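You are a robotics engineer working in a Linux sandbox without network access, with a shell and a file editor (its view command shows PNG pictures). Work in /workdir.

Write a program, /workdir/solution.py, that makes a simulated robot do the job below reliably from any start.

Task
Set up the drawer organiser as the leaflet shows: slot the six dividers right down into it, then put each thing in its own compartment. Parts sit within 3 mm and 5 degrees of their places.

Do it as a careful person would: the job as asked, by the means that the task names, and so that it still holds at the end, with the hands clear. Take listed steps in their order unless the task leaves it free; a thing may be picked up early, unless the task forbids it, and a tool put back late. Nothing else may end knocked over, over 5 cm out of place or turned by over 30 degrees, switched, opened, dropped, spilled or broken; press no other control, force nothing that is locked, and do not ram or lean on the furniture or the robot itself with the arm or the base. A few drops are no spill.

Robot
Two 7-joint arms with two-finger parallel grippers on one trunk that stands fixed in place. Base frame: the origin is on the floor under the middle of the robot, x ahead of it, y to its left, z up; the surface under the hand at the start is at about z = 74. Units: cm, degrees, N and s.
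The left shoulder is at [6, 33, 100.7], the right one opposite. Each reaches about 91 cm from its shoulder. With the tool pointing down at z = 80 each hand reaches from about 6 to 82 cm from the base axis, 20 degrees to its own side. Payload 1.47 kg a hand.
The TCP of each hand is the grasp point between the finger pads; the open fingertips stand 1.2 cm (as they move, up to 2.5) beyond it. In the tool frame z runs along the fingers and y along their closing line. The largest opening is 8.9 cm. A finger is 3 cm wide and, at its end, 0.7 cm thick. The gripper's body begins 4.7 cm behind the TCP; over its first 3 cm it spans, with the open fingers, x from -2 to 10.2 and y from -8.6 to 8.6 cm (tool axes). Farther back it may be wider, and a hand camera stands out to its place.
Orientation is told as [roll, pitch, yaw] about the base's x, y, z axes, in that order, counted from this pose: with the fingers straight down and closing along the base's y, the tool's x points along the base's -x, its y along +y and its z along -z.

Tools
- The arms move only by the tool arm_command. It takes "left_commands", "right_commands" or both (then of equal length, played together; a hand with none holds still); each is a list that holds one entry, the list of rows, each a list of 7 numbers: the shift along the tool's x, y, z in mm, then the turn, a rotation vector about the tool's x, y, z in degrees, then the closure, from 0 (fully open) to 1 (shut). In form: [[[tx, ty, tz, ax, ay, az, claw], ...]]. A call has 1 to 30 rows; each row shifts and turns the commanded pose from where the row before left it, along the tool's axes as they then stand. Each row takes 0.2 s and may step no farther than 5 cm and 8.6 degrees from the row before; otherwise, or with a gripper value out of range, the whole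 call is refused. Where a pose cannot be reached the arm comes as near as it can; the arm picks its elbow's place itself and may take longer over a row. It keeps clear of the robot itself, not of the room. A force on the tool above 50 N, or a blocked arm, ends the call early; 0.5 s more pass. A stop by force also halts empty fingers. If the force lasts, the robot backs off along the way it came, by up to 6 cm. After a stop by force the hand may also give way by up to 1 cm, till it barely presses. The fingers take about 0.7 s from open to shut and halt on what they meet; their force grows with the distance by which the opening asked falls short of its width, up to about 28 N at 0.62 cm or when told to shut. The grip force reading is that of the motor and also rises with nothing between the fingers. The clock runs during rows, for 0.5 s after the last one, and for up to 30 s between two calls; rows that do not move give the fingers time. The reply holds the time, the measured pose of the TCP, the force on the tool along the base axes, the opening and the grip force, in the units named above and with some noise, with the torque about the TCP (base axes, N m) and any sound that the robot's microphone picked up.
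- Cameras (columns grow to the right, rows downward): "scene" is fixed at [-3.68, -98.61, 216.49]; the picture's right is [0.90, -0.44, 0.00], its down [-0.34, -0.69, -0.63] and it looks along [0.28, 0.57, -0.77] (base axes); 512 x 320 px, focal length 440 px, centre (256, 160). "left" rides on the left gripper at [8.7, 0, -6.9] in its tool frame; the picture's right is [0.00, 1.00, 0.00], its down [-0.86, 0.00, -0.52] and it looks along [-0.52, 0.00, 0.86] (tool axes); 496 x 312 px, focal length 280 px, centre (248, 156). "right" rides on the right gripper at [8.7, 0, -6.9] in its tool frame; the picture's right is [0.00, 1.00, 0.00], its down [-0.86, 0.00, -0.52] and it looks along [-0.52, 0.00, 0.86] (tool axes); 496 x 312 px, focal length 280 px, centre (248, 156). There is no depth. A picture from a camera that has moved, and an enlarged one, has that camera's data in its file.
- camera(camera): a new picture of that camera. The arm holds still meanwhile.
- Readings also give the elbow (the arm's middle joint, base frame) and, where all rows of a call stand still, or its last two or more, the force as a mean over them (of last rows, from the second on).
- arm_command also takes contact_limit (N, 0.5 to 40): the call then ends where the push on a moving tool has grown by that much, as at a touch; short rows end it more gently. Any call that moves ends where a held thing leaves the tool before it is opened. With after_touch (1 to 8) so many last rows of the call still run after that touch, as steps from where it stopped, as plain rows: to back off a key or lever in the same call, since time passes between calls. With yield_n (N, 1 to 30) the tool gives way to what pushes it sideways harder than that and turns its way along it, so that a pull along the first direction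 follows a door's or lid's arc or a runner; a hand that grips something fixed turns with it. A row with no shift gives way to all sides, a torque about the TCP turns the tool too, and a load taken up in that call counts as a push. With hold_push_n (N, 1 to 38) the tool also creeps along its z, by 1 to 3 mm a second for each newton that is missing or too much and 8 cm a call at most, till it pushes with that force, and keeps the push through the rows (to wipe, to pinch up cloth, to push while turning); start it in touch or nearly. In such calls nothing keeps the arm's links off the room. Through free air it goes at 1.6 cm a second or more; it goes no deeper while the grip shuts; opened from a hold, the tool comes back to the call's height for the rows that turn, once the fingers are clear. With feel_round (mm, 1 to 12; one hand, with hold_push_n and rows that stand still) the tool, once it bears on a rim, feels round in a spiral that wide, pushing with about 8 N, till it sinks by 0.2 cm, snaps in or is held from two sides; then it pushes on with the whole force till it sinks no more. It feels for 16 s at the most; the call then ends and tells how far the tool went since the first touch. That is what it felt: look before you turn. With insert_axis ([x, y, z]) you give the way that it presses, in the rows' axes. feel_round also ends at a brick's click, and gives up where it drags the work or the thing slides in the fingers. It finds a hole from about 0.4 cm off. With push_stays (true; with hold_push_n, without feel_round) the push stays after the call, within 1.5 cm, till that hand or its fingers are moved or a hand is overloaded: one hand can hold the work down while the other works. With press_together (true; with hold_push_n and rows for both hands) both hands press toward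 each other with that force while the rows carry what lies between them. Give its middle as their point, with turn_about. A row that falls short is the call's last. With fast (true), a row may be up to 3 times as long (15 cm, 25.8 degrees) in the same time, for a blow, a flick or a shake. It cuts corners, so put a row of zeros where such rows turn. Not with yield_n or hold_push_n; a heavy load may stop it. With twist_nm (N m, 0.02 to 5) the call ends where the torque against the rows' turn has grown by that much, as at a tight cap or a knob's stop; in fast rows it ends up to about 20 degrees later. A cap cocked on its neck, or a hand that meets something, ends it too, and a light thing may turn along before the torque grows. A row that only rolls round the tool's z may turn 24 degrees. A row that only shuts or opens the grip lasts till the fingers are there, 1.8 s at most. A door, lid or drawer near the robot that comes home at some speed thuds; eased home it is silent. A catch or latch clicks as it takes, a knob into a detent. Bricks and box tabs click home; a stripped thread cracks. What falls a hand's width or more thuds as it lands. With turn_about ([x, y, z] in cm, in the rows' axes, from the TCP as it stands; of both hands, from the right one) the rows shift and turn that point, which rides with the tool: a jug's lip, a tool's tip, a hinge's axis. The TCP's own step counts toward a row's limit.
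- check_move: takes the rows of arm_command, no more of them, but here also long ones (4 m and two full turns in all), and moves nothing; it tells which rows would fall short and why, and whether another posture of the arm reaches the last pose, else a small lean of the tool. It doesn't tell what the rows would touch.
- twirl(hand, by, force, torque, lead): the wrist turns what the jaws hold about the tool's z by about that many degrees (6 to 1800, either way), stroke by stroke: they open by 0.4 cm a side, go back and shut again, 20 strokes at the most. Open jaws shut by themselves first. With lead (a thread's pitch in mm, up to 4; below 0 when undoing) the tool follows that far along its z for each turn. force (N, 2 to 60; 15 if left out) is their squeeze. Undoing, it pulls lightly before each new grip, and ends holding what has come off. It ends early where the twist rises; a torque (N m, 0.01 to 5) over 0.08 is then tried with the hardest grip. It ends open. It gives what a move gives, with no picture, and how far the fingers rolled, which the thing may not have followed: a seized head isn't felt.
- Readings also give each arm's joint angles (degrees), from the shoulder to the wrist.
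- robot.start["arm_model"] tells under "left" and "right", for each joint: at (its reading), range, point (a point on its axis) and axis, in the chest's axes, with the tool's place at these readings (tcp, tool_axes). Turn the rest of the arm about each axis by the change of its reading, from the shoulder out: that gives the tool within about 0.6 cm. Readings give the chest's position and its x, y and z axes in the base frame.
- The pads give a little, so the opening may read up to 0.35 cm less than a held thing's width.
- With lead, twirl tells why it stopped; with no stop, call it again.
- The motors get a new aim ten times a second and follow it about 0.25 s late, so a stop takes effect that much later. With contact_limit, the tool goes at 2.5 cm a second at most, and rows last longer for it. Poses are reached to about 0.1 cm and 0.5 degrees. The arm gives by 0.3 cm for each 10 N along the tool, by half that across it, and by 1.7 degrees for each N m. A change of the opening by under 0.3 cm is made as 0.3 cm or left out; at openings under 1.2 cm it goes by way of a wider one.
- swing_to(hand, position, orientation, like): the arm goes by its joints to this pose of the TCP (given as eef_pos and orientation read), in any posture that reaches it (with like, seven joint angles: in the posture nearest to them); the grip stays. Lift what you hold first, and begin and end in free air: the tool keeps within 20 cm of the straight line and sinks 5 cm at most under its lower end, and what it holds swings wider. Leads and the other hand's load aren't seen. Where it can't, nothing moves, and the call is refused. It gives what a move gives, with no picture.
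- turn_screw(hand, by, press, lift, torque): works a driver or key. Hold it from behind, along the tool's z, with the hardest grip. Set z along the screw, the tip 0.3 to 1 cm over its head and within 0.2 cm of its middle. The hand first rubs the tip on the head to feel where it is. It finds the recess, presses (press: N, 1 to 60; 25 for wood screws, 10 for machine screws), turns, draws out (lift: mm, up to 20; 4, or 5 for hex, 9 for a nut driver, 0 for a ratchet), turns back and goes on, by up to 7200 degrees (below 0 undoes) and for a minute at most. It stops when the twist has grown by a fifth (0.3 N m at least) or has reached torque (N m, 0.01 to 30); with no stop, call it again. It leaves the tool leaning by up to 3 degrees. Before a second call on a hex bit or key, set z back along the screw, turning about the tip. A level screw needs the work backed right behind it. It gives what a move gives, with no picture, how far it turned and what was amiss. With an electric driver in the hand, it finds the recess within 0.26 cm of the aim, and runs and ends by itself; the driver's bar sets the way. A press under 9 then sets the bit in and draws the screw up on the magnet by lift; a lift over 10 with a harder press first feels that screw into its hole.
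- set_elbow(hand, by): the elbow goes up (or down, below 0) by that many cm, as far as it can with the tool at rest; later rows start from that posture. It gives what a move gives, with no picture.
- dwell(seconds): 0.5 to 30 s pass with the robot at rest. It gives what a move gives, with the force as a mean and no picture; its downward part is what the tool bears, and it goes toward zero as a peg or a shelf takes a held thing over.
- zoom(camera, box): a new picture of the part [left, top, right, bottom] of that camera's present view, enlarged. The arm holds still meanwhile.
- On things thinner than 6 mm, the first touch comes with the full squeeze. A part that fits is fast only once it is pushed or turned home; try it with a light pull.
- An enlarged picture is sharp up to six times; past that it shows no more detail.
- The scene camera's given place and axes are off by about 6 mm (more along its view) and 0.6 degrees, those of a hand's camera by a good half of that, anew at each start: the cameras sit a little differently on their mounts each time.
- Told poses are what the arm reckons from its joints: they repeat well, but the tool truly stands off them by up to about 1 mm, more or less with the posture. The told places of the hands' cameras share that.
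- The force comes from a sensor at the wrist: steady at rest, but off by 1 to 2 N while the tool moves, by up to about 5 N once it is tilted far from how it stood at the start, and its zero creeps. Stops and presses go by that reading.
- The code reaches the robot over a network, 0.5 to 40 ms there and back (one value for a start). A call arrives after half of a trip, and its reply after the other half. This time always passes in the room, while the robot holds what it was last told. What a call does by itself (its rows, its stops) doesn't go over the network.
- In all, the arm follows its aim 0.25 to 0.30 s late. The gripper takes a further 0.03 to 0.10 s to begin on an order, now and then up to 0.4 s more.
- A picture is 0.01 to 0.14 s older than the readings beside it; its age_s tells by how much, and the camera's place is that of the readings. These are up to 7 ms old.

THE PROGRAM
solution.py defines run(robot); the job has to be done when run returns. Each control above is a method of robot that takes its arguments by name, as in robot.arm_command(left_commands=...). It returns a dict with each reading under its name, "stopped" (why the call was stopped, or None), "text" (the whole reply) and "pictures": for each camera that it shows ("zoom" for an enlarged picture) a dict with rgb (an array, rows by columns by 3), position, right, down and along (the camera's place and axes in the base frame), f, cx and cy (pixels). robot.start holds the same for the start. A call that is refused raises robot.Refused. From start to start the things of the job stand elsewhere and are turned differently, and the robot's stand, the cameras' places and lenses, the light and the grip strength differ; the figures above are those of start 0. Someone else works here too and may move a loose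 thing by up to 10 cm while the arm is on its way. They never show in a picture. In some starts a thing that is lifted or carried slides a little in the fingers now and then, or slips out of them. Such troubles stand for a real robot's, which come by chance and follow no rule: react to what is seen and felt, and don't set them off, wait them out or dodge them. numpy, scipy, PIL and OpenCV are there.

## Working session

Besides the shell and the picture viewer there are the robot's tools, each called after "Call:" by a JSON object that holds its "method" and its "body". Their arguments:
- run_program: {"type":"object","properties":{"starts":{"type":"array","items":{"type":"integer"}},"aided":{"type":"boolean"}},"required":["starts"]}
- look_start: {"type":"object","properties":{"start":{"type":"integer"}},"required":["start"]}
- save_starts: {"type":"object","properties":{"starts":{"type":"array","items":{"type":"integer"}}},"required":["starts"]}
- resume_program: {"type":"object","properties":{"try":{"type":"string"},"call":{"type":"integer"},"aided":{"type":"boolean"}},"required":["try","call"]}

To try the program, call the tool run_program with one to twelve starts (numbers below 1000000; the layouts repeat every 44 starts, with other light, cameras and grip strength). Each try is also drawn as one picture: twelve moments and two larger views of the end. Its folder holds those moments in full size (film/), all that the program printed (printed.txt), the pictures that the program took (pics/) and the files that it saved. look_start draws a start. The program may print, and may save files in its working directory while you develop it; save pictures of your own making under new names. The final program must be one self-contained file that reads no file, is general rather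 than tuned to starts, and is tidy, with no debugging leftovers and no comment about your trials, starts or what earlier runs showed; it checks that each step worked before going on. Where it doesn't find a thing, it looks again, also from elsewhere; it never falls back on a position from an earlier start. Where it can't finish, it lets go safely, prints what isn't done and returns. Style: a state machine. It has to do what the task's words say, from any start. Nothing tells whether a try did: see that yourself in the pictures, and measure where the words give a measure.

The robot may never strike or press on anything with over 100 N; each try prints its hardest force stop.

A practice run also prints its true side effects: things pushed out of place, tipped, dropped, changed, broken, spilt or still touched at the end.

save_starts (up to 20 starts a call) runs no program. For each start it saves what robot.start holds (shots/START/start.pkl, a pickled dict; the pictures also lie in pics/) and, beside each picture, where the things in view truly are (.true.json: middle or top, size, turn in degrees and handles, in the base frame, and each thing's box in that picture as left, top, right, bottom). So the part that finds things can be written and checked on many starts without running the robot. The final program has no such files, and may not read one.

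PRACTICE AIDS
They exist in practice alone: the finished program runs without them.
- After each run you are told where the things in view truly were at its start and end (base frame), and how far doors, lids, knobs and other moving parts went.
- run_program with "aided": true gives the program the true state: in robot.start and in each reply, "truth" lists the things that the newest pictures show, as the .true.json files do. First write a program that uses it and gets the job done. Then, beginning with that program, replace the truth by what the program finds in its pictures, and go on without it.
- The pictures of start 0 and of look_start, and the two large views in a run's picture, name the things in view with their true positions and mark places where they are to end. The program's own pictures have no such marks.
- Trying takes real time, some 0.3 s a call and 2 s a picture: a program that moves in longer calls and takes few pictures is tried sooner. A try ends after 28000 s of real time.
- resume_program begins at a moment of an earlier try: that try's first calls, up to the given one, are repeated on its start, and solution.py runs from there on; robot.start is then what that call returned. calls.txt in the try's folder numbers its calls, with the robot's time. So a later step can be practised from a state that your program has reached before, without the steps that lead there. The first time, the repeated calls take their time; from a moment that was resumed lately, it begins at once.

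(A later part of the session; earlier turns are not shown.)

```bash
cd /workdir && ls && wc -l src/*.py solution.py && OMP_NUM_THREADS=1 python score.py 031 2>&1 | tail -40
```

```text
_all.py
build.py
cal008.pkl
cal1.py
cfg_div.py
cfg_thing.py
colours.pkl
dev_tail.py
ed.py
ex_head.py
found008.pkl
lib.py
loc.py
located.pkl
margins.py
mont.py
ov.py
pics
rp.py
runs
score.py
searches.pkl
shots
solution.py
src
src_010
src_011
src_014
src_018
src_021
src_022
st.py
start0
t10.py
t11.py
t12.py
t13.py
t14.py
t15.py
t16.py
t17.py
t18.py
t19.py
t2.py
t20.py
t21.py
t22.py
t23.py
t24.py
t25.py
t26.py
t27.py
t28.py
t29.py
t3.py
t30.py
t31.py
t32.py
t33.py
t34.py
t35.py
t36.py
t37.py
t38.py
t39.py
t4.py
t40.py
t41.py
t42.py
t5.py
t6.py
t7.py
t8.py
t9.py
t_cal.py
tail_collect.py
tail_drop.py
tail_drop_old.py
tail_round.py
tidy1.py
    72 src/a_head.py
    86 src/b_shapes.py
   107 src/c_kinds.py
   274 src/d_vision.py
    61 src/e_calib.py
   126 src/e_fallen.py
   246 src/f_arm.py
   231 src/g_plan.py
   586 src/h_job.py
  1850 solution.py
  3639 total
031_start116 wall 944 mean 0.8 max 2.0 nudges 1 blocked 1 troubles 0 ['paper clip tub 2.0mm 0deg z0.0 t0', 'hole punch 2.0mm 0deg z0.0 t0']
031_start137 wall 939 mean 0.5 max 1.2 nudges 1 blocked 1 troubles 2 []
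031_start142 wall 825 mean 0.6 max 1.8 nudges 1 blocked 1 troubles 0 ['washi tape roll 1.8mm 0deg z0.0 t0', 'correction fluid bottle 1.8mm 0deg z-0.0 t0']
031_start157 wall 882 mean 0.9 max 1.4 nudges 1 blocked 1 troubles 0 []
031_start158 wall 880 mean 0.6 max 1.2 nudges 1 blocked 0 troubles 1 []
031_start196 wall 885 mean 0.9 max 1.9 nudges 0 blocked 1 troubles 0 ['block rubber 1.9mm -1deg z0.0 t0']
031_start223 wall 1149 mean 0.4 max 1.2 nudges 1 blocked 0 troubles 4 []
031_start226 wall 839 mean 13.2 max 226.8 nudges 2 blocked 0 troubles 0 ['rubber band tub 226.8mm 0deg z-0.1 t0']
031_start230 wall 799 mean 0.8 max 1.9 nudges 0 blocked 0 troubles 0 ['paste pot 1.9mm 0deg z-0.0 t0']
031_start238 wall 889 mean 0.6 max 1.7 nudges 1 blocked 1 troubles 0 []
031_start245 wall 870 mean 0.7 max 1.7 nudges 0 blocked 1 troubles 0 []
031_start265 wall 855 mean 0.5 max 1.1 nudges 1 blocked 1 troubles 1 []
```

```bash
cd /workdir && cat src/h_job.py
```

```text
# ---------------------------------------------------------------- the job

ATTEMPTS, PATIENCE, TROUBLES = 12, 3, 25
CARRY = 7.6
MISREADINGS = (ValueError, IndexError, cv2.error)    # what a picture without the expected outline may raise

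# Where the left camera stands, from the middle of the organiser's rim, with its heading and slant.
CALIBRATION_VIEWS = [((2, 0, 24), 180, 11), ((0, 9, 20), 270, 28), ((0, -9, 20), 90, 28), ((0, 0, 32), 90, 5),
                     ((-7, 0, 22), 25, 25)]
RACK_VIEWS = [((4, 27, 30), 90, 6), ((10, 29, 34), 180, 9)]
LEFT_VIEWS = [((21, 6, 28), 180, 8), ((14, 10, 28), 90, 10)]
# The same for the right camera.
RIGHT_VIEWS = [((21, -10, 28), -180, 8), ((10, -31, 29), -180, 12), ((5, -26, 29), -90, 12), ((-4, -31, 29), -40, 15)]
ORGANISER_VIEWS = [((2, -6, 24), -180, 8), ((2, 6, 24), -180, 8), ((0, -4, 26), -270, 10)]
# What does not show from there is searched again with all the stands shifted.
SEARCH_SHIFTS = [(0, 0, 0), (4, -5, 4), (-5, 5, 3)]
# Where a part may have rolled, from where it was last.
ROLLS = [(0, -13, 0), (0, 13, 0), (11, 0, 0), (-11, 0, 0), (0, 0, 0)]


class State(Enum):
    SURVEY = auto()
    CHOOSE = auto()
    FIND = auto()
    DECIDE = auto()
    PICK = auto()
    HAND_OVER = auto()
    SLOT = auto()
    PLACE = auto()
    CHECK = auto()
    NUDGE = auto()
    RECOVER = auto()
    INSPECT = auto()
    FINISH = auto()
    DONE = auto()


@dataclass(eq=False)
class Part:
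    kind: Kind
    goal: np.ndarray            # in the organiser
    frame: np.ndarray = None    # where it is, if that is known
    last: np.ndarray = None     # else where it was
    touched: bool = False
    placed: bool = False
    attempts: int = 0
    troubles: int = 0
    misses: list = field(default_factory=list)    # grips that did not take it

    def forget(self):
        if self.frame is not None:
            self.last, self.frame = self.frame, None

    def stands_on(self, level):
        return tilt_of(self.frame) < 4 and abs(self.frame[2, 3] - TABLE - level) < 0.3


def spin_of(kind, sweep):
    """The turn that moves a part's ends by so much."""
    return min(10.0, np.degrees(2 * sweep / kind.size[0])) if kind.period else 0.0


class Job:
    def __init__(self, robot):
        link = Link(robot)
        self.left, self.right = self.arms = Arm(link, 'left'), Arm(link, 'right')
        self.parts = [Part(kind, pose((u, v, FLOOR), turn)) for kind, u, v, turn in LEAFLET]
        self.box = None         # the organiser's pose
        self.part = self.plan = self.arm = None
        self.held = None        # the part's pose in the tool
        self.surveyed = self.inspected = False
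        self.rng = np.random.default_rng(0)

    def run(self):
        state, troubles = State.SURVEY, 0
        while state is not State.DONE:
            try:
                note('==', state.name, self.part and self.part.kind.name, self.left.link.readings['t'])  #dbg
                state = getattr(self, state.name.lower())()
            except (Trouble, *MISREADINGS) as trouble:
                print(f'{state.name.capitalize()}: {trouble}')
                note('TROUBLE', trouble)  #dbg
                troubles += 1 if self.surveyed else 10
                if state is State.FINISH:
                    state = State.DONE
                elif troubles > TROUBLES:
                    state = State.FINISH
                else:
                    state = State.RECOVER if self.surveyed else State.SURVEY
        missing = [part.kind.name for part in self.parts if not part.placed]
        print('Not done: ' + ', '.join(missing) if missing else 'All parts are in their places.')

    # ------------------------------------------------------------ what is where

    def bodies(self, *but):
        parts = [(part.kind.solids, part.frame) for part in self.parts if part.frame is not None and part not in but]
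        return [(WALLS, self.box), *parts]

    def rim(self):
        return put(self.box, (0, 0, ORGANISER.size[2]))

    def other(self, arm):
        return self.right if arm is self.left else self.left

    def inside(self, frame):
        return bool((np.abs(put(inv(self.box), frame[:3, 3])[:2]) < (15, 10)).all())

    def at_goal(self, part, frame, shift, turn):
        off = inv(self.box @ part.goal) @ frame
        return norm(off[:2, 3]) < shift and (part.kind.period == 0 or abs(wrap(yaw_of(off), part.kind.period)) < turn)

    def tour(self, arm, stands, middle):
        self.other(arm).park()
        arm.open()
        return [arm.look_from(middle + eye, yaw, slant) for eye, yaw, slant in stands]

    def move_box(self, box):
        """Take a new pose of the organiser; what is in it goes along."""
        for part in self.parts:
            if part.frame is not None and self.inside(part.frame):
                part.frame = box @ inv(self.box) @ part.frame
        self.box = box

    def track_box(self, views, kind, others, reach=0.6):
        """Follow the organiser, which may slide, by its rim or by the grid of its dividers."""
        found = fit(views, kind, self.box, (reach, reach, 0, 0, 0, 2.5 * reach), others)
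        note('   track', inv(self.box) @ found.frame, found.support, found.points)  #dbg
        if not found.good():
            raise Trouble('the organiser is not where it was')
        self.move_box(found.frame)

    def track_grid(self, views, *more):
        things = [(solids, frame) for solids, frame in self.bodies() if not any(solids is kind.solids for kind in DIVIDERS)]
        self.track_box(views, GRID, [*things, *more])

    def search_box(self):
        for eye in ((52, 8, 120), (44, 0, 125), (58, 18, 120)):
            views = self.tour(self.left, [(eye, 180, 5)], np.zeros(3))
            score, found = search(views, ORGANISER, (20, 85, -40, 50), TABLE, np.arange(-120, -59, 2))[0]
            note('box', score, found)  #dbg
            if score > 0.3 and found.good(0.3):
                return found.frame
        raise Trouble('the organiser is not to be seen')

    def search_parts(self, views, parts, area, mask):
        """Look for each of the parts in the views; the plainest ones first, so that they rule out their places."""
        for part in parts:
            part.before = part.frame  #dbg
            part.forget()
        for part in sorted(parts, key=lambda part: SEARCH_ORDER.index(part.kind)):
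            kind = part.kind
            level, yaws = (RACK, np.arange(-10, 11)) if kind in DIVIDERS else (TRAY, np.arange(0, kind.period or 1, 10))
            score, found = search(views, kind, area, TABLE + level, yaws, mask + self.bodies()[1:])[0]
            note('search', kind.name, score, found, truth(kind, found.frame), '' if part.before is None else ('moved', norm((found.frame - part.before)[:2, 3])))  #dbg
            if kind is LONG:    # its ends may be out of sight
                seen = score > 0.18 and found.good(0.1)
            else:
                seen = score * found.support ** 2 > (0.03 if kind is PUNCH else 0.06) and found.good(0.3)
            if seen:
                part.frame = found.frame

    def search_around(self, part, middle):
        """Search a part together with the other loose ones of its sort: dividers on the left, things all round."""
        (x, y, _), mask = self.rim(), [(ORGANISER.solids, self.box)]
        loose = [other for other in self.parts if not other.placed and (other.kind in DIVIDERS) == (part.kind in DIVIDERS)]
        if part.kind in DIVIDERS:
            self.search_parts(self.tour(self.left, RACK_VIEWS, middle), loose, (x - 22, x + 32, y + 13, y + 50), mask)
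            return
        views = self.tour(self.left, LEFT_VIEWS, middle) + self.tour(self.right, RIGHT_VIEWS, middle)
        area = x - 22, x + 32, y - 56, y + 28
        self.search_parts(views, loose, area, mask)
        if part.frame is None:
            self.search_parts(views + self.tour(self.right, ORGANISER_VIEWS, middle), [part], area, [])

    def search_fallen(self, part, shift, support):
        """Search a part in any pose, round where it was last."""
        near = pose(shift) @ part.last
        middle = np.r_[put(near, part.kind.middle)[:2], TABLE + 2.5]
        arm = min(self.arms, key=lambda arm: norm(arm.shoulder - middle))
        self.other(arm).park()
        arm.open()
        found = locate(arm.look_round(middle), part.kind, pose(middle, yaw_of(near)), self.bodies(part), self.rng)
        note('fallen', part.kind.name, found, 'tilt', tilt_of(found.frame), truth(part.kind, found.frame))  #dbg
        if found.good(support):
            part.frame = found.frame

    def look_along(self, part):
        """From the side a divider shows its ends and notches. The short one's middle notch lies toward its notched end."""
        kind = part.kind
        around = put(part.frame, block(kind.size[0] + 5, 1, 0, 3).points)
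        view = self.left.look_from(put(part.frame, (0, 0, 19)) + (0, 14, 0), 270, 38, around)
        found = fit([view], kind, part.frame, (2.5 if kind is LONG else 0.4, 0.3, 0, 0, 0, 1), self.bodies(part))
        note('along', found, truth(kind, found.frame))  #dbg
        if not found.good(0.35):
            raise Trouble(f'the {kind.name} is not where it was')
        part.frame = found.frame
        if kind is SHORT:
            side = np.sign(put(inv(found.frame), view.eye)[1]) * SHEET / 2
            spots = put(found.frame, [(x, side, 0.8) for x in (-0.475, 0.475, -1.6, 1.6)])
            colours = view.sample(cv2.blur(view.lab, (3, 3)), view.project(spots))
            notched, plain = np.linalg.norm(colours[:2] - colours[2:].mean(0), axis=1)
            note('notch', notched, plain)  #dbg
            part.frame = found.frame @ pose(yaw=0 if notched > plain else 180)

    def look_down_on(self, arm, part):
        """Measure where a thing stands in the organiser, from straight above it."""
        kind, middle = part.kind, put(part.frame, (0, 0, 3))
        yaw = arm.where()[3] if norm((arm.where()[:3] - middle)[:2]) < 5 else arm.middle_yaw(middle)
        arm.open()
        view = arm.look_from(middle + 19 * UP - 3 * heading(yaw), yaw, 9)
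        self.track_grid([view])
        tries = [fit([view], kind, part.frame, (reach, reach, 0, 0, 0, spin_of(kind, 0.6 * reach)), self.bodies(part))
                 for reach in (0.3, 0.9)]
        found = max(tries, key=lambda found: found.support)
        note('checked', kind.name, arm.name, 'BAY' * (not self.at_goal(part, part.frame, 1, 45)), inv(part.frame) @ found.frame, 'off', inv(self.box @ part.goal) @ found.frame, [t.support for t in tries], found.points, truth(kind, found.frame))  #dbg
        if not found.good():
            raise Trouble(f'the {kind.name} is not in its compartment')
        part.frame = found.frame
        shift, turn = min(0.17 + 0.015 * part.attempts, 0.26), min(2.6 + 0.2 * part.attempts, 4)
        part.placed = self.at_goal(part, found.frame, shift, turn)

    # ------------------------------------------------------------ the states

    def survey(self):
        """Find the organiser, and with it learn how each camera sits on its hand."""
        for arm in self.arms:
            arm.move(at_least(arm.where(), HIGH), arm.rest)
        self.box = self.search_box()
        boxes = []
        for arm in self.arms[::-1]:
            stands = [((x, y * arm.side, z), yaw * arm.side, slant) for (x, y, z), yaw, slant in CALIBRATION_VIEWS]
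            error, found = calibrate(self.tour(arm, stands, self.rim()), self.box)
            note(arm.name, found)  #dbg
            if not found.good(0.7):
                raise Trouble('the organiser does not show clearly')
            arm.mount_error, self.box = error, found.frame
            boxes.append(found.frame)
        middle = (boxes[0][:3, 3] + boxes[1][:3, 3]) / 2
        self.box = pose((*middle[:2], TABLE), (yaw_of(boxes[0]) + yaw_of(boxes[1])) / 2)
        for arm, box in zip(self.arms[::-1], boxes):
            arm.bias = box[:3, 3] - self.box[:3, 3]
        self.surveyed = True
        return State.CHOOSE

    def choose(self):
        """Take the leaflet's next part. A thing that keeps failing waits till the others are out of its way."""
        waiting = [part for part in self.parts if not part.placed]
        needed_first = [part for part in waiting[:1] if part.kind in DIVIDERS]
        choices = [part for part in needed_first or waiting if part.attempts < ATTEMPTS and part.troubles < 2 * PATIENCE]
        if not choices:
            return State.FINISH if self.inspected or needed_first else State.INSPECT
        self.part, self.inspected = min(choices, key=lambda part: part.troubles // PATIENCE), False
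        self.part.attempts += 1
        return State.FIND

    def find(self):
        """Search the part if its place is not known. One that was touched may have fallen, any other may have been moved."""
        part = self.part
        if part.frame is None and part.touched:
            self.search_fallen(part, (0, 0, 0), 0.5)
        for shift in SEARCH_SHIFTS:
            if part.frame is None:
                self.search_around(part, self.rim() + shift)
        for shift in ROLLS:
            if part.frame is None and part.last is not None:
                self.search_fallen(part, shift, 0.5 if any(shift) else 0.3)
        if part.frame is None:
            raise Trouble(f'the {part.kind.name} is not to be seen')
        if part.kind in (LONG, SHORT) and part.stands_on(RACK) and not self.inside(part.frame):
            self.look_along(part)
        return State.DECIDE

    def decide(self):
        """Choose a hand and a grip."""
        part = self.part
        if part.kind not in DIVIDERS and part.stands_on(FLOOR) and self.at_goal(part, part.frame, 1.2, 25):
            return State.NUDGE
        plans = (Planner(self.arms, part, self.box, self.bodies(part), plays).plan() for plays in (ROOMY, TIGHT))
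        self.plan = next(filter(None, plans), None)
        if self.plan is None:
            raise Trouble(f'there is no way to grip the {part.kind.name}')
        self.arm = self.plan.arm
        show_plan(self.plan, part)  #dbg
        return State.PICK

    def aim(self):
        """Look at the part from where the hand is and correct the grip. Tells whether the plan still holds."""
        part, plan, kind = self.part, self.plan, self.part.kind
        spans = (0.3 if kind in DIVIDERS else 1.0, 1.0, 0, 0, 0, spin_of(kind, 0.5))
        pivot = pose(put(part.frame, kind.middle), yaw_of(part.frame))
        found = fit([self.arm.look()], kind, part.frame, spans, self.bodies(part), pivot)
        note('above', kind.name, 'high' if self.arm.where()[2] > SAFE - 0.3 else 'low', found, (found.frame - part.frame)[:3, 3], truth(kind, found.frame))  #dbg
        shift, turn = norm((found.frame - part.frame)[:3, 3]), yaw_of(found.frame @ inv(part.frame))
        if not found.good(0.15 if shift < 0.2 else 0.4):
            raise Trouble(f'the {kind.name} is not where it was')
        part.frame = found.frame
< truncated lines 299-301 >
    def make_way(self):
        """The idle hand keeps out of the way; where a divider is to be slotted, its camera watches from the side."""
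        if self.part.kind in DIVIDERS and self.plan.then is None:
            yaw = 62 if self.part.kind is LONG else 80
            self.right.stand(self.rim() - 31 * heading(yaw) + 21 * UP, yaw - 360, 55)
        else:
            self.other(self.arm).park()

    def pick(self):
        """Go down to the part in stages, with a look before each, and lift it."""
        part, plan, arm = self.part, self.plan, self.arm
        depth = part.kind.heights(part.frame).max() - put(tool_pose(plan.pick), tip_of(plan.hold.width) * UP)[2]
        high = max(SAFE - plan.pick[2], depth + 2.5)
        self.make_way()
        arm.grip(plan.opening)
        arm.fly(backed(plan.pick, high))
        if not self.aim():
            return State.CHOOSE
        arm.go(backed(plan.pick, high), backed(plan.pick, depth + 1.5), limit=8)
        if not self.aim():
            arm.go(backed(plan.pick, high))
            return State.CHOOSE
        part.misses.append(plan.pick)
        self.close_on(arm, backed(plan.pick, depth + 1.5), plan.pick, plan.hold.width)
        part.misses.pop()
        part.forget()
        self.held = squared(arm.tool(), tool_pose(plan.pick)) @ inv(plan.hold.tool)
        arm.rise(1.5)
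        return self.onward()

    def close_on(self, arm, before, grip, width):
        kind, self.part.touched = self.part.kind, True
        arm.go(before, grip, step=0.5, limit=6)
        arm.settle(grip)
        arm.grip(width - 1.0)
        note('gripped', arm.opening(), width, arm.read('grasp_force'), arm.read('contact_force'))  #dbg
        if not width - min(width / 2, 0.55) < arm.opening() < width + 0.3:
            raise Trouble(f'the fingers did not close on the {kind.name}')

    def onward(self):
        return State.HAND_OVER if self.plan.then else State.SLOT if self.part.kind in DIVIDERS else State.PLACE

    def carry(self, target):
        """Take what the hand holds over everything else."""
        lowest = self.part.kind.heights(self.arm.tool() @ self.held).min()
        self.arm.travel(target, max(target[2], self.arm.where()[2] + TABLE + CARRY - lowest), step=2.5)

    def take_over(self, plan):
        """The other hand goes to the offered part in stages, with a look before each, and grips it."""
        giver, taker, grip, kind = self.arm, plan.arm, plan.pick, self.part.kind
        taker.grip(plan.opening)
        taker.fly(withdrawn(grip, 12))
        tries = []
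        for back in (8, 4):
            taker.go(withdrawn(grip, back), step=1.5, limit=8)
            view = taker.look()
            view.covers += hand_bodies(giver.tool(), giver.opening())
            tries.append(fit([view], kind, giver.tool() @ self.held, (0.8, 0.25, 0.8, 1.5, 5, 1.5), pivot=giver.tool()))
            found = max(tries, key=lambda found: found.support + 0.15 * (found is tries[-1]))
            note('offered', self.held, '->', inv(giver.tool()) @ found.frame, found.support, found.points, truth(kind, found.frame))  #dbg
            if not found.good(0.2):
                raise Trouble(f'the {kind.name} is not to be seen in the fingers')
            self.held, grip = inv(giver.tool()) @ found.frame, coordinates(found.frame @ plan.hold.tool, grip[3])
        self.close_on(taker, withdrawn(grip, 4), grip, plan.hold.width)
        self.arm, self.plan, self.held = taker, plan, squared(taker.tool(), tool_pose(grip)) @ inv(plan.hold.tool)

    def hand_over(self):
        """Pass the part to the other hand. Whichever hand is without it afterwards backs away."""
        self.carry(self.plan.then.offer)
        try:
            self.take_over(self.plan.then)
        finally:
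            self.other(self.arm).back_away()
        self.make_way()
        return self.onward()

    def side_view(self, *more):
        """A picture from the right camera, brought into line with the left by the organiser's rim."""
        view = self.right.look(put(self.box, block(31, 21, 0, 8).points))
        view.covers += hand_bodies(self.left.tool(), self.left.opening())
        box = fit([view], ORGANISER, self.box, (0.8, 0.8, 0, 0, 0, 2), more)
        note('   side box', inv(self.box) @ box.frame, box.support)  #dbg
        if not box.good():
            raise Trouble('the organiser is not where it was')
        view.shift(self.box @ inv(box.frame))
        return view

    def watch(self):
        """See where the organiser stands and how the divider lies in the fingers."""
        arm, kind = self.left, self.part.kind
        frame = arm.tool() @ self.held
        own = arm.look()
        self.track_box([own], ORGANISER, [(kind.solids, frame)])
        side = self.side_view((kind.solids, frame))
        tries = [fit([side], kind, frame, spans, pivot=arm.tool())
                 for spans in ((0.5, 0, 0.5, 0, 2, 0), (1.5, 0, 1.8, 0, 8, 0))]
        found = max(tries, key=lambda found: found.support)
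        both = fit([side, own], kind, found.frame, (0.2, 0, 0.2, 0, 0.5, 0), pivot=arm.tool())
        note('watch', self.held, '->', inv(arm.tool()) @ found.frame, [t.support for t in tries], found.points, 'both', inv(arm.tool()) @ both.frame, both.support, truth(kind, both.frame))  #dbg
        if not found.good(0.3):
            raise Trouble(f'the {kind.name} is not to be seen in the fingers')
        self.held = inv(arm.tool()) @ both.frame

    def feed(self, seat):
        """Lower the divider step by step. Gives None once it is down, else the moment about the grip that held it up."""
        arm = self.left
        arm.go(raised(seat, 3.7), step=0.5)
        arm.settle(raised(seat, 3.7), 0.03, 0.2, 5)
        force, moment = arm.read('contact_force'), arm.read('moment')
        for height in (2.7, 2.2, 1.6, 1.0, 0.35):
            arm.move(raised(arm.where(), seat[2] + height - arm.where()[2]), step=0.3, limit=8)
            push, tip = (arm.read('contact_force') - force)[2], (arm.read('moment') - moment) @ arm.tool()[:3, 1]
            note('   down', height, arm.where() - seat, 'F', arm.read('contact_force') - force, 'M', arm.read('moment') - moment, 'tip', tip)  #dbg
            if push > 4 or (push > 1.5 and abs(tip) > 0.22):
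                return tip
        arm.press(2.5, force, 5, 0.2)
        return None

    def slot(self):
        """Put a divider into its slots. An end that catches on the rim is moved inward, then to either side."""
        part, arm = self.part, self.left
        self.carry(raised(self.plan.place, CARRY))
        arm.go(raised(self.plan.place, 4.4))
        inward = 0.0
        for across in (0, 0, 0, 0.13, -0.13, 0, 0.2, -0.2):
            self.watch()
            seat = bring(part.kind, arm.tool() @ self.held, self.box @ part.goal, arm.where())
            seat[:3] += pose(yaw=seat[3] + 180)[:3, :3] @ (inward, across, 0)
            tip = self.feed(seat)
            if tip is None:
                break
            note('BLOCKED', tip, inward, across)  #dbg
            inward = float(np.clip(inward - 0.1 * np.sign(tip), -0.2, 0.2)) if across == 0 else 0.0
            arm.rise(seat[2] + 4.4 - arm.where()[2])
        else:
            raise Trouble(f'the {part.kind.name} does not go into its slots')
        self.held, part.frame = None, self.box @ part.goal
        arm.let_go(1.6)
        return State.CHECK

    def release_pose(self, view):
        """Where to open the fingers, allowing for how far the thing has slid down in them."""
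        kind, frame = self.part.kind, view.tool @ self.held
        width, bodies = self.plan.hold.width, self.bodies(self.part)
        fingertips = pose(put(view.tool, (0, 0, 1.5)), yaw_of(view.tool))
        found = fit([view], kind, frame, (0.15, 0.1, 1.0, 0, 3, 0), bodies, fingertips)
        slide = max(0.0, (frame - found.frame)[2, 3] - 0.1)
        place = raised(bring(kind, frame, self.box @ self.plan.goal, self.arm.where()), slide)
        height = min(release_height(place, width, bodies), release_height(place, width, bodies, 0.03) + 0.2)
        note('   slide', slide, found.support, truth(kind, frame), 'release', height)  #dbg
        if not found.good(0.2):
            raise Trouble(f'the {kind.name} is not to be seen in the fingers')
        if height == np.inf:
            raise Trouble(f'there is no room to set the {kind.name} down')
        return raised(place, height)

    def place(self):
        part, plan, arm = self.part, self.plan, self.arm
        self.carry(raised(plan.place, CARRY))
        view = arm.look()
        self.track_grid([view], (part.kind.solids, view.tool @ self.held))
        target = self.release_pose(view)
        above = at_least(target, plan.place[2] + 4.6)
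        arm.go(raised(target, arm.where()[2] - target[2]), above, step=1.5, limit=6)
        arm.settle(above)
        arm.go(raised(target, 0.4), step=0.4, limit=5)
        target = self.release_pose(arm.look())
        if not arm.move(target, step=0.2, limit=4):
            arm.settle(target)
        self.held, part.frame = None, self.box @ plan.goal
        arm.let_go(plan.hold.width + 0.6)
        return State.CHECK

    def check(self):
        """See that a divider is right down, or that a thing stands in the middle of its compartment."""
        part, kind = self.part, self.part.kind
        if kind not in DIVIDERS:
            self.look_down_on(self.arm, part)
            return State.CHOOSE
        view = self.side_view()
        tries = [fit([view], kind, part.frame, spans, self.bodies(part))
                 for spans in ((0, 0, 0.3, 0, 1, 0), (0.3, 0, 2.0, 0, 8, 0))]
        found = tries[0] if tries[0].good(0.6) else max(tries, key=lambda found: found.support)
        ends = put(inv(part.frame) @ found.frame, [(side * kind.size[0] / 2, 0, 0) for side in (-1, 1)])
        note('seated', inv(part.frame) @ found.frame, ends[:, 2], [t.support for t in tries], found.points, truth(kind, part.frame))  #dbg
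        if not found.good():
            raise Trouble(f'the {kind.name} is not in its slots')
        part.placed = ends[:, 2].max() < 0.25
        if not part.placed:
            part.frame = found.frame
        return State.CHOOSE

    def nudge(self):
        """Slide a thing to its place: in a grip if it stands out above the rim, else with the fingertips on its top."""
        part, kind, bodies = self.part, self.part.kind, self.bodies(self.part)
        depth = min(kind.depth, FLOOR + kind.size[2] - ORGANISER.size[2] - 0.25)
        gripped = depth > 0.5
        depth, grips, play = (depth, kind.grips, 0.9) if gripped else (0.0, {90: 3.5 if kind is TAPE else 2.5}, 0.0)
        obstacles = [body for body in bodies if gripped or body[0] is not WALLS]
        options = [(clearance(tool_pose(q), (hold.width, hold.width + play), obstacles, 0.4) - 0.02 * abs(q[4]) -
                    0.001 * abs(q[3] - arm.middle_yaw(q)), arm, hold.width, q)
                   for hold, arm in itertools.product(top_holds(kind, PITCHES[:5], depth, grips), self.arms)
                   for _, q in grasps(arm, kind, part.frame, hold)]
        if not options:
            raise Trouble(f'the {kind.name} is out of reach')
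        _, arm, width, touch = max(options, key=lambda option: option[0])
        self.arm = arm
        self.other(arm).park()
        arm.grip(width + play)
        arm.fly(at_least(touch, SAFE))
        arm.go(raised(touch, depth + 0.4), step=0.8, limit=6)
        arm.settle(raised(touch, depth + 0.4))
        if gripped:
            self.close_on(arm, raised(touch, depth + 0.4), touch, width)
        else:
            arm.press(2.5, arm.read('contact_force'), 8, 0.13)
        end = raised(bring(kind, part.frame, self.box @ part.goal, np.r_[touch[:2], arm.where()[2:]]), 0.15 * gripped)
        note('nudge', gripped, arm.where() - touch, 'F', arm.read('contact_force'), 'by', end - arm.where())  #dbg
        arm.move(end, step=0.2, limit=8)
        arm.settle(end, 0.05, 0.7, 3)
        note('nudged', arm.where() - end, 'F', arm.read('contact_force'))  #dbg
        part.frame = self.box @ part.goal
        arm.let_go(width + 0.7 * play)
        return State.CHECK

    def take_back(self):
        """Bring a part back to where it was picked up and lower it till it touches. A lost one lies a little way back."""
        arm, plan = self.arm, self.plan
        way_back = (plan.pick - arm.where())[:3] * (1, 1, 0)
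        if arm.holds() and plan.offer is None and norm(way_back) > 1:
            with suppress(Trouble):
                arm.travel(backed(plan.pick, CARRY), max(plan.pick[2] + CARRY, arm.where()[2]), step=2.5)
                arm.settle(backed(plan.pick, CARRY))
        if arm.holds():
            lowest = self.part.kind.heights(arm.tool() @ self.held).min()
            arm.move(backed(arm.where(), TABLE - lowest), step=0.5, limit=4)
            way_back *= 0
        self.part.last, self.held = pose(3 * way_back / max(3, norm(way_back))) @ arm.tool() @ self.held, None

    def empty_hands(self):
        if self.held is not None:
            self.take_back()
        for arm in self.arms:
            if arm.holds() or arm.where()[2] < SAFE - 0.5:
                arm.let_go(min(arm.opening() + 0.8, OPEN))

    def recover(self):
        """Empty the hands, then look again for the organiser and for all that is loose."""
        self.part.troubles += 1
        self.empty_hands()
        if not self.part.placed:
            self.part.forget()
        try:
            self.track_box(self.tour(self.left, CALIBRATION_VIEWS[:1], self.rim()), ORGANISER, [], 2.0)
        except Trouble:
            self.move_box(self.search_box())
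            self.track_box(self.tour(self.left, CALIBRATION_VIEWS[:1], self.rim()), ORGANISER, [], 2.0)
        note('   box', self.box, truth(ORGANISER, self.box))  #dbg
        return State.CHOOSE

    def inspect(self):
        """Look it all over once more, and look closely at whatever seems to have moved."""
        self.inspected = True
        views = self.tour(self.right, ORGANISER_VIEWS, self.rim())
        self.track_grid(views)
        for part in self.parts:
            if part.placed and part.kind not in DIVIDERS:
                found = fit(views, part.kind, part.frame, (0.4, 0.4, 0, 0, 0, spin_of(part.kind, 0.2)), self.bodies(part))
                note('final', part.kind.name, inv(self.box @ part.goal) @ found.frame, found.support, truth(part.kind, self.box @ part.goal))  #dbg
                if not found.good() or not self.at_goal(part, found.frame, 0.22, 3.5):
                    self.part, part.placed = part, False
                    self.arm = min(self.arms, key=lambda arm: norm(arm.shoulder - part.frame[:3, 3]))
                    self.other(self.arm).park()
                    self.look_down_on(self.arm, part)
        return State.CHOOSE

    def finish(self):
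        self.empty_hands()
        for arm in self.arms:
            arm.park()
        return State.DONE


def run(robot):
    Job(robot).run()
```

```bash
cd /workdir && cat score.py; grep -n -i "rubber band" runs/031_start226/log.txt | cut -c1-260 | tail -12; echo; grep -n -B6 -A2 "TROUBLE" runs/031_start223/log.txt | cut -c1-260 | head -80
```

```text
from lib import *
import os,re
for d in sorted(glob.glob(f'/workdir/runs/{sys.argv[1]}_start*'),key=lambda s:int(s.split('start')[1])):
    R=pickle.load(open(d+'/rec.pkl','rb')); last={}
    for v in R['views']:
        names={t['name'] for t in v['truth']}
        for n in names: last[n]=[t for t in v['truth'] if t['name']==n]
    o=last['drawer organiser'][0]; log=open(d+'/log.txt').read()
    # organiser yaw from the cross dividers and things is too coarse: use the reported one refined by least squares
    P,Q,N=[],[],[]
    box0=pose((*o['centre'][:2],74),wrap(o['yaw']+90,180)-90)
    for k,u,v,turn in LEAFLET:
        if k is PUNCH: v=-6
        if k.name not in last: continue
        t=min(last[k.name],key=lambda t:norm(put(box0,(u,v,0))[:2]-t['centre'][:2]))
        P.append((u,v,0)); Q.append(t['centre']); N.append((k,t,turn))
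    P,Q=np.array(P),np.array(Q)
    dy=min(np.arange(-.55,.56,.05),key=lambda a:np.minimum(np.linalg.norm((put(box0@pose(yaw=a),P)-Q)[:,:2],axis=1),.3).sum()); box=box0@pose(yaw=dy)
    E=np.linalg.norm((put(box,P)-Q)[:,:2],axis=1); out=[]
    for e,(k,t,turn) in zip(E,N):
        y=wrap(t['yaw']+(90 if t['size'][1]>t['size'][0] else 0)-yaw_of(box)-turn,min(k.period,180)) if k.period else 0
        z=t['centre'][2]-74.5-k.size[2]/2
        if e>.17 or abs(y)>2.4 or abs(z)>.11 or t['tilt']>1: out.append('%s %.1fmm %.0fdeg z%.1f t%d'%(k.name,10*e,y,z,t['tilt']))
    print(os.path.basename(d),'wall',re.findall(r'wall (\d+)',log)[-1],'mean %.1f max %.1f'%(10*E.mean(),10*E.max()),'nudges',log.count('== NUDGE'),'blocked',log.count('BLOCKED'),'troubles',log.count('TROUBLE'),out)
237:c239 f151 search rubber band tub 0.65 fit(<46.63 -7.95 74.40|0.0 0.0 0.00> s0.87 n456)  
347:c343 f188 == FIND rubber band tub 637.40 wall 531
348:c343 f188 == DECIDE rubber band tub 637.40 wall 531
350:c343 f188 == PICK rubber band tub 637.40 wall 532
352:c346 f189 above rubber band tub high fit(<46.63 -7.96 74.40|0.0 0.0 0.00> s0.66 n213) [0.00 -0.02 0.00] 
353:c348 f190 above rubber band tub low fit(<46.61 -7.97 74.40|0.0 0.0 0.00> s0.58 n244) [-0.02 -0.01 0.00] 
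356:c351 f190 == PLACE rubber band tub 651.10 wall 540
363:c359 f193 == CHECK rubber band tub 667.10 wall 551
366:c362 f196 checked rubber band tub right  <-0.03 0.06 0.00|0.0 0.0 0.00> off <-0.03 0.06 0.00|0.0 0.0 0.00> [0.90 0.90] 167 
367:c362 f196 == CHOOSE rubber band tub 670.90 wall 554
597:c587 f277 final rubber band tub <-0.04 0.04 -0.00|0.0 0.0 0.00> 0.80 

431-c427 f219 == PLACE address stamp 784.60 wall 678
432-c429 f219 right at [52.05 18.87 88.73 -177.30 5.80 0.00] err [0.09 -0.08 0.06 -0.13 -0.20 0.00] [48 47 2 61 -6 67 49] elbow [22 -14 116]
433-c430 f220    track <-0.04 -0.04 0.00|0.0 0.0 -0.08> 0.94 352
434-c430 f221    slide 0.00 0.73 TRUE-[0.09 0.01 -0.01] yaw -1 tilt 0 release 0.10
435-c431 f221    settled 0 [-0.04 -0.00 0.02 0.04 -0.04 0.20]
436-c433 f222    slide 0.00 0.17 TRUE-[0.07 -0.05 0.05] yaw -1 tilt 0 release 0.10
437:c433 f222 TROUBLE the address stamp is not to be seen in the fingers
438-c433 f222 == RECOVER address stamp 798.40 wall 689
439-c435 f222 right at [58.85 -35.27 88.97 -159.10 5.90 0.20] err [0.11 0.01 0.40 0.39 -0.10 0.20] [3 12 -6 116 5 45 -27] elbow [17 -33 128]
--
466-c468 f236 == PLACE address stamp 879.20 wall 749
467-c470 f236 right at [51.67 18.91 88.73 -176.50 6.20 -0.20] err [-0.26 -0.12 0.06 0.56 0.20 -0.20] [37 48 22 63 -22 67 56] elbow [24 -16 116]
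468-c471 f237    track <0.01 -0.02 0.00|0.0 0.0 -0.13> 0.93 372
469-c471 f238    slide 0.00 0.45 TRUE-[0.06 -0.05 -0.03] yaw 4 tilt 1 release 0.10
470-c472 f238    settled 0 [0.01 -0.01 -0.04 0.30 0.30 0.21]
471-c474 f239    slide 0.40 0.16 TRUE-[0.04 0.04 -0.02] yaw 5 tilt 1 release 0.10
472:c474 f239 TROUBLE the address stamp is not to be seen in the fingers
473-c474 f239 == RECOVER address stamp 892.90 wall 761
474-c476 f239 right at [58.58 -35.22 88.73 -160.70 6.00 0.20] err [-0.22 -0.03 0.09 -0.18 -0.00 0.20] [-19 12 16 117 -2 45 -20] elbow [17 -35 128]
--
501-c511 f255 == PLACE address stamp 975.00 wall 819
502-c513 f255 right at [51.62 19.06 88.60 -176.40 6.20 0.00] err [-0.28 0.01 -0.07 0.59 0.20 0.00] [38 48 21 62 -22 68 56] elbow [24 -15 116]
503-c514 f256    track <0.07 -0.02 0.00|0.0 0.0 -0.19> 0.95 372
504-c514 f257    slide 0.11 0.69 TRUE-[0.06 0.02 -0.24] yaw -1 tilt 0 release 0.10
505-c515 f257    settled 0 [-0.00 -0.01 -0.00 0.26 -0.08 -0.15]
506-c517 f258    slide 0.14 0.18 TRUE-[0.09 -0.02 -0.28] yaw -1 tilt 0 release 0.10
507:c517 f258 TROUBLE the address stamp is not to be seen in the fingers
508-c517 f258 == RECOVER address stamp 988.30 wall 831
509-c519 f258 right at [59.00 -35.12 88.41 -155.60 6.00 -0.20] err [0.20 0.01 -0.25 0.04 0.00 -0.20] [-20 13 18 116 -1 45 -26] elbow [17 -35 127]
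--
661-c676 f315 == PLACE address stamp 1287.80 wall 1053
662-c678 f315 right at [52.04 18.88 88.92 -177.20 6.40 -0.30] err [0.08 -0.10 0.25 -0.00 0.40 -0.30] [37 48 21 61 -22 68 56] elbow [24 -16 116]
663-c679 f316    track <0.00 -0.04 0.00|0.0 0.0 -0.02> 0.93 321
664-c679 f317    slide 0.00 0.68 TRUE-[0.08 0.08 -0.03] yaw 0 tilt 1 release 0.10
665-c681 f317    settled 1 [0.03 0.01 -0.03 -0.14 -0.22 -0.21]
666-c683 f318    slide 0.00 0.17 TRUE-[0.01 0.01 -0.10] yaw 0 tilt 0 release 0.10
667:c683 f318 TROUBLE the address stamp is not to be seen in the fingers
668-c683 f318 == RECOVER address stamp 1302.80 wall 1066
669-c685 f318 right at [58.84 -35.01 88.77 -156.30 5.80 0.40] err [0.01 0.04 0.12 -0.18 -0.20 0.40] [-19 13 17 116 -2 45 -24] elbow [17 -35 128]
```

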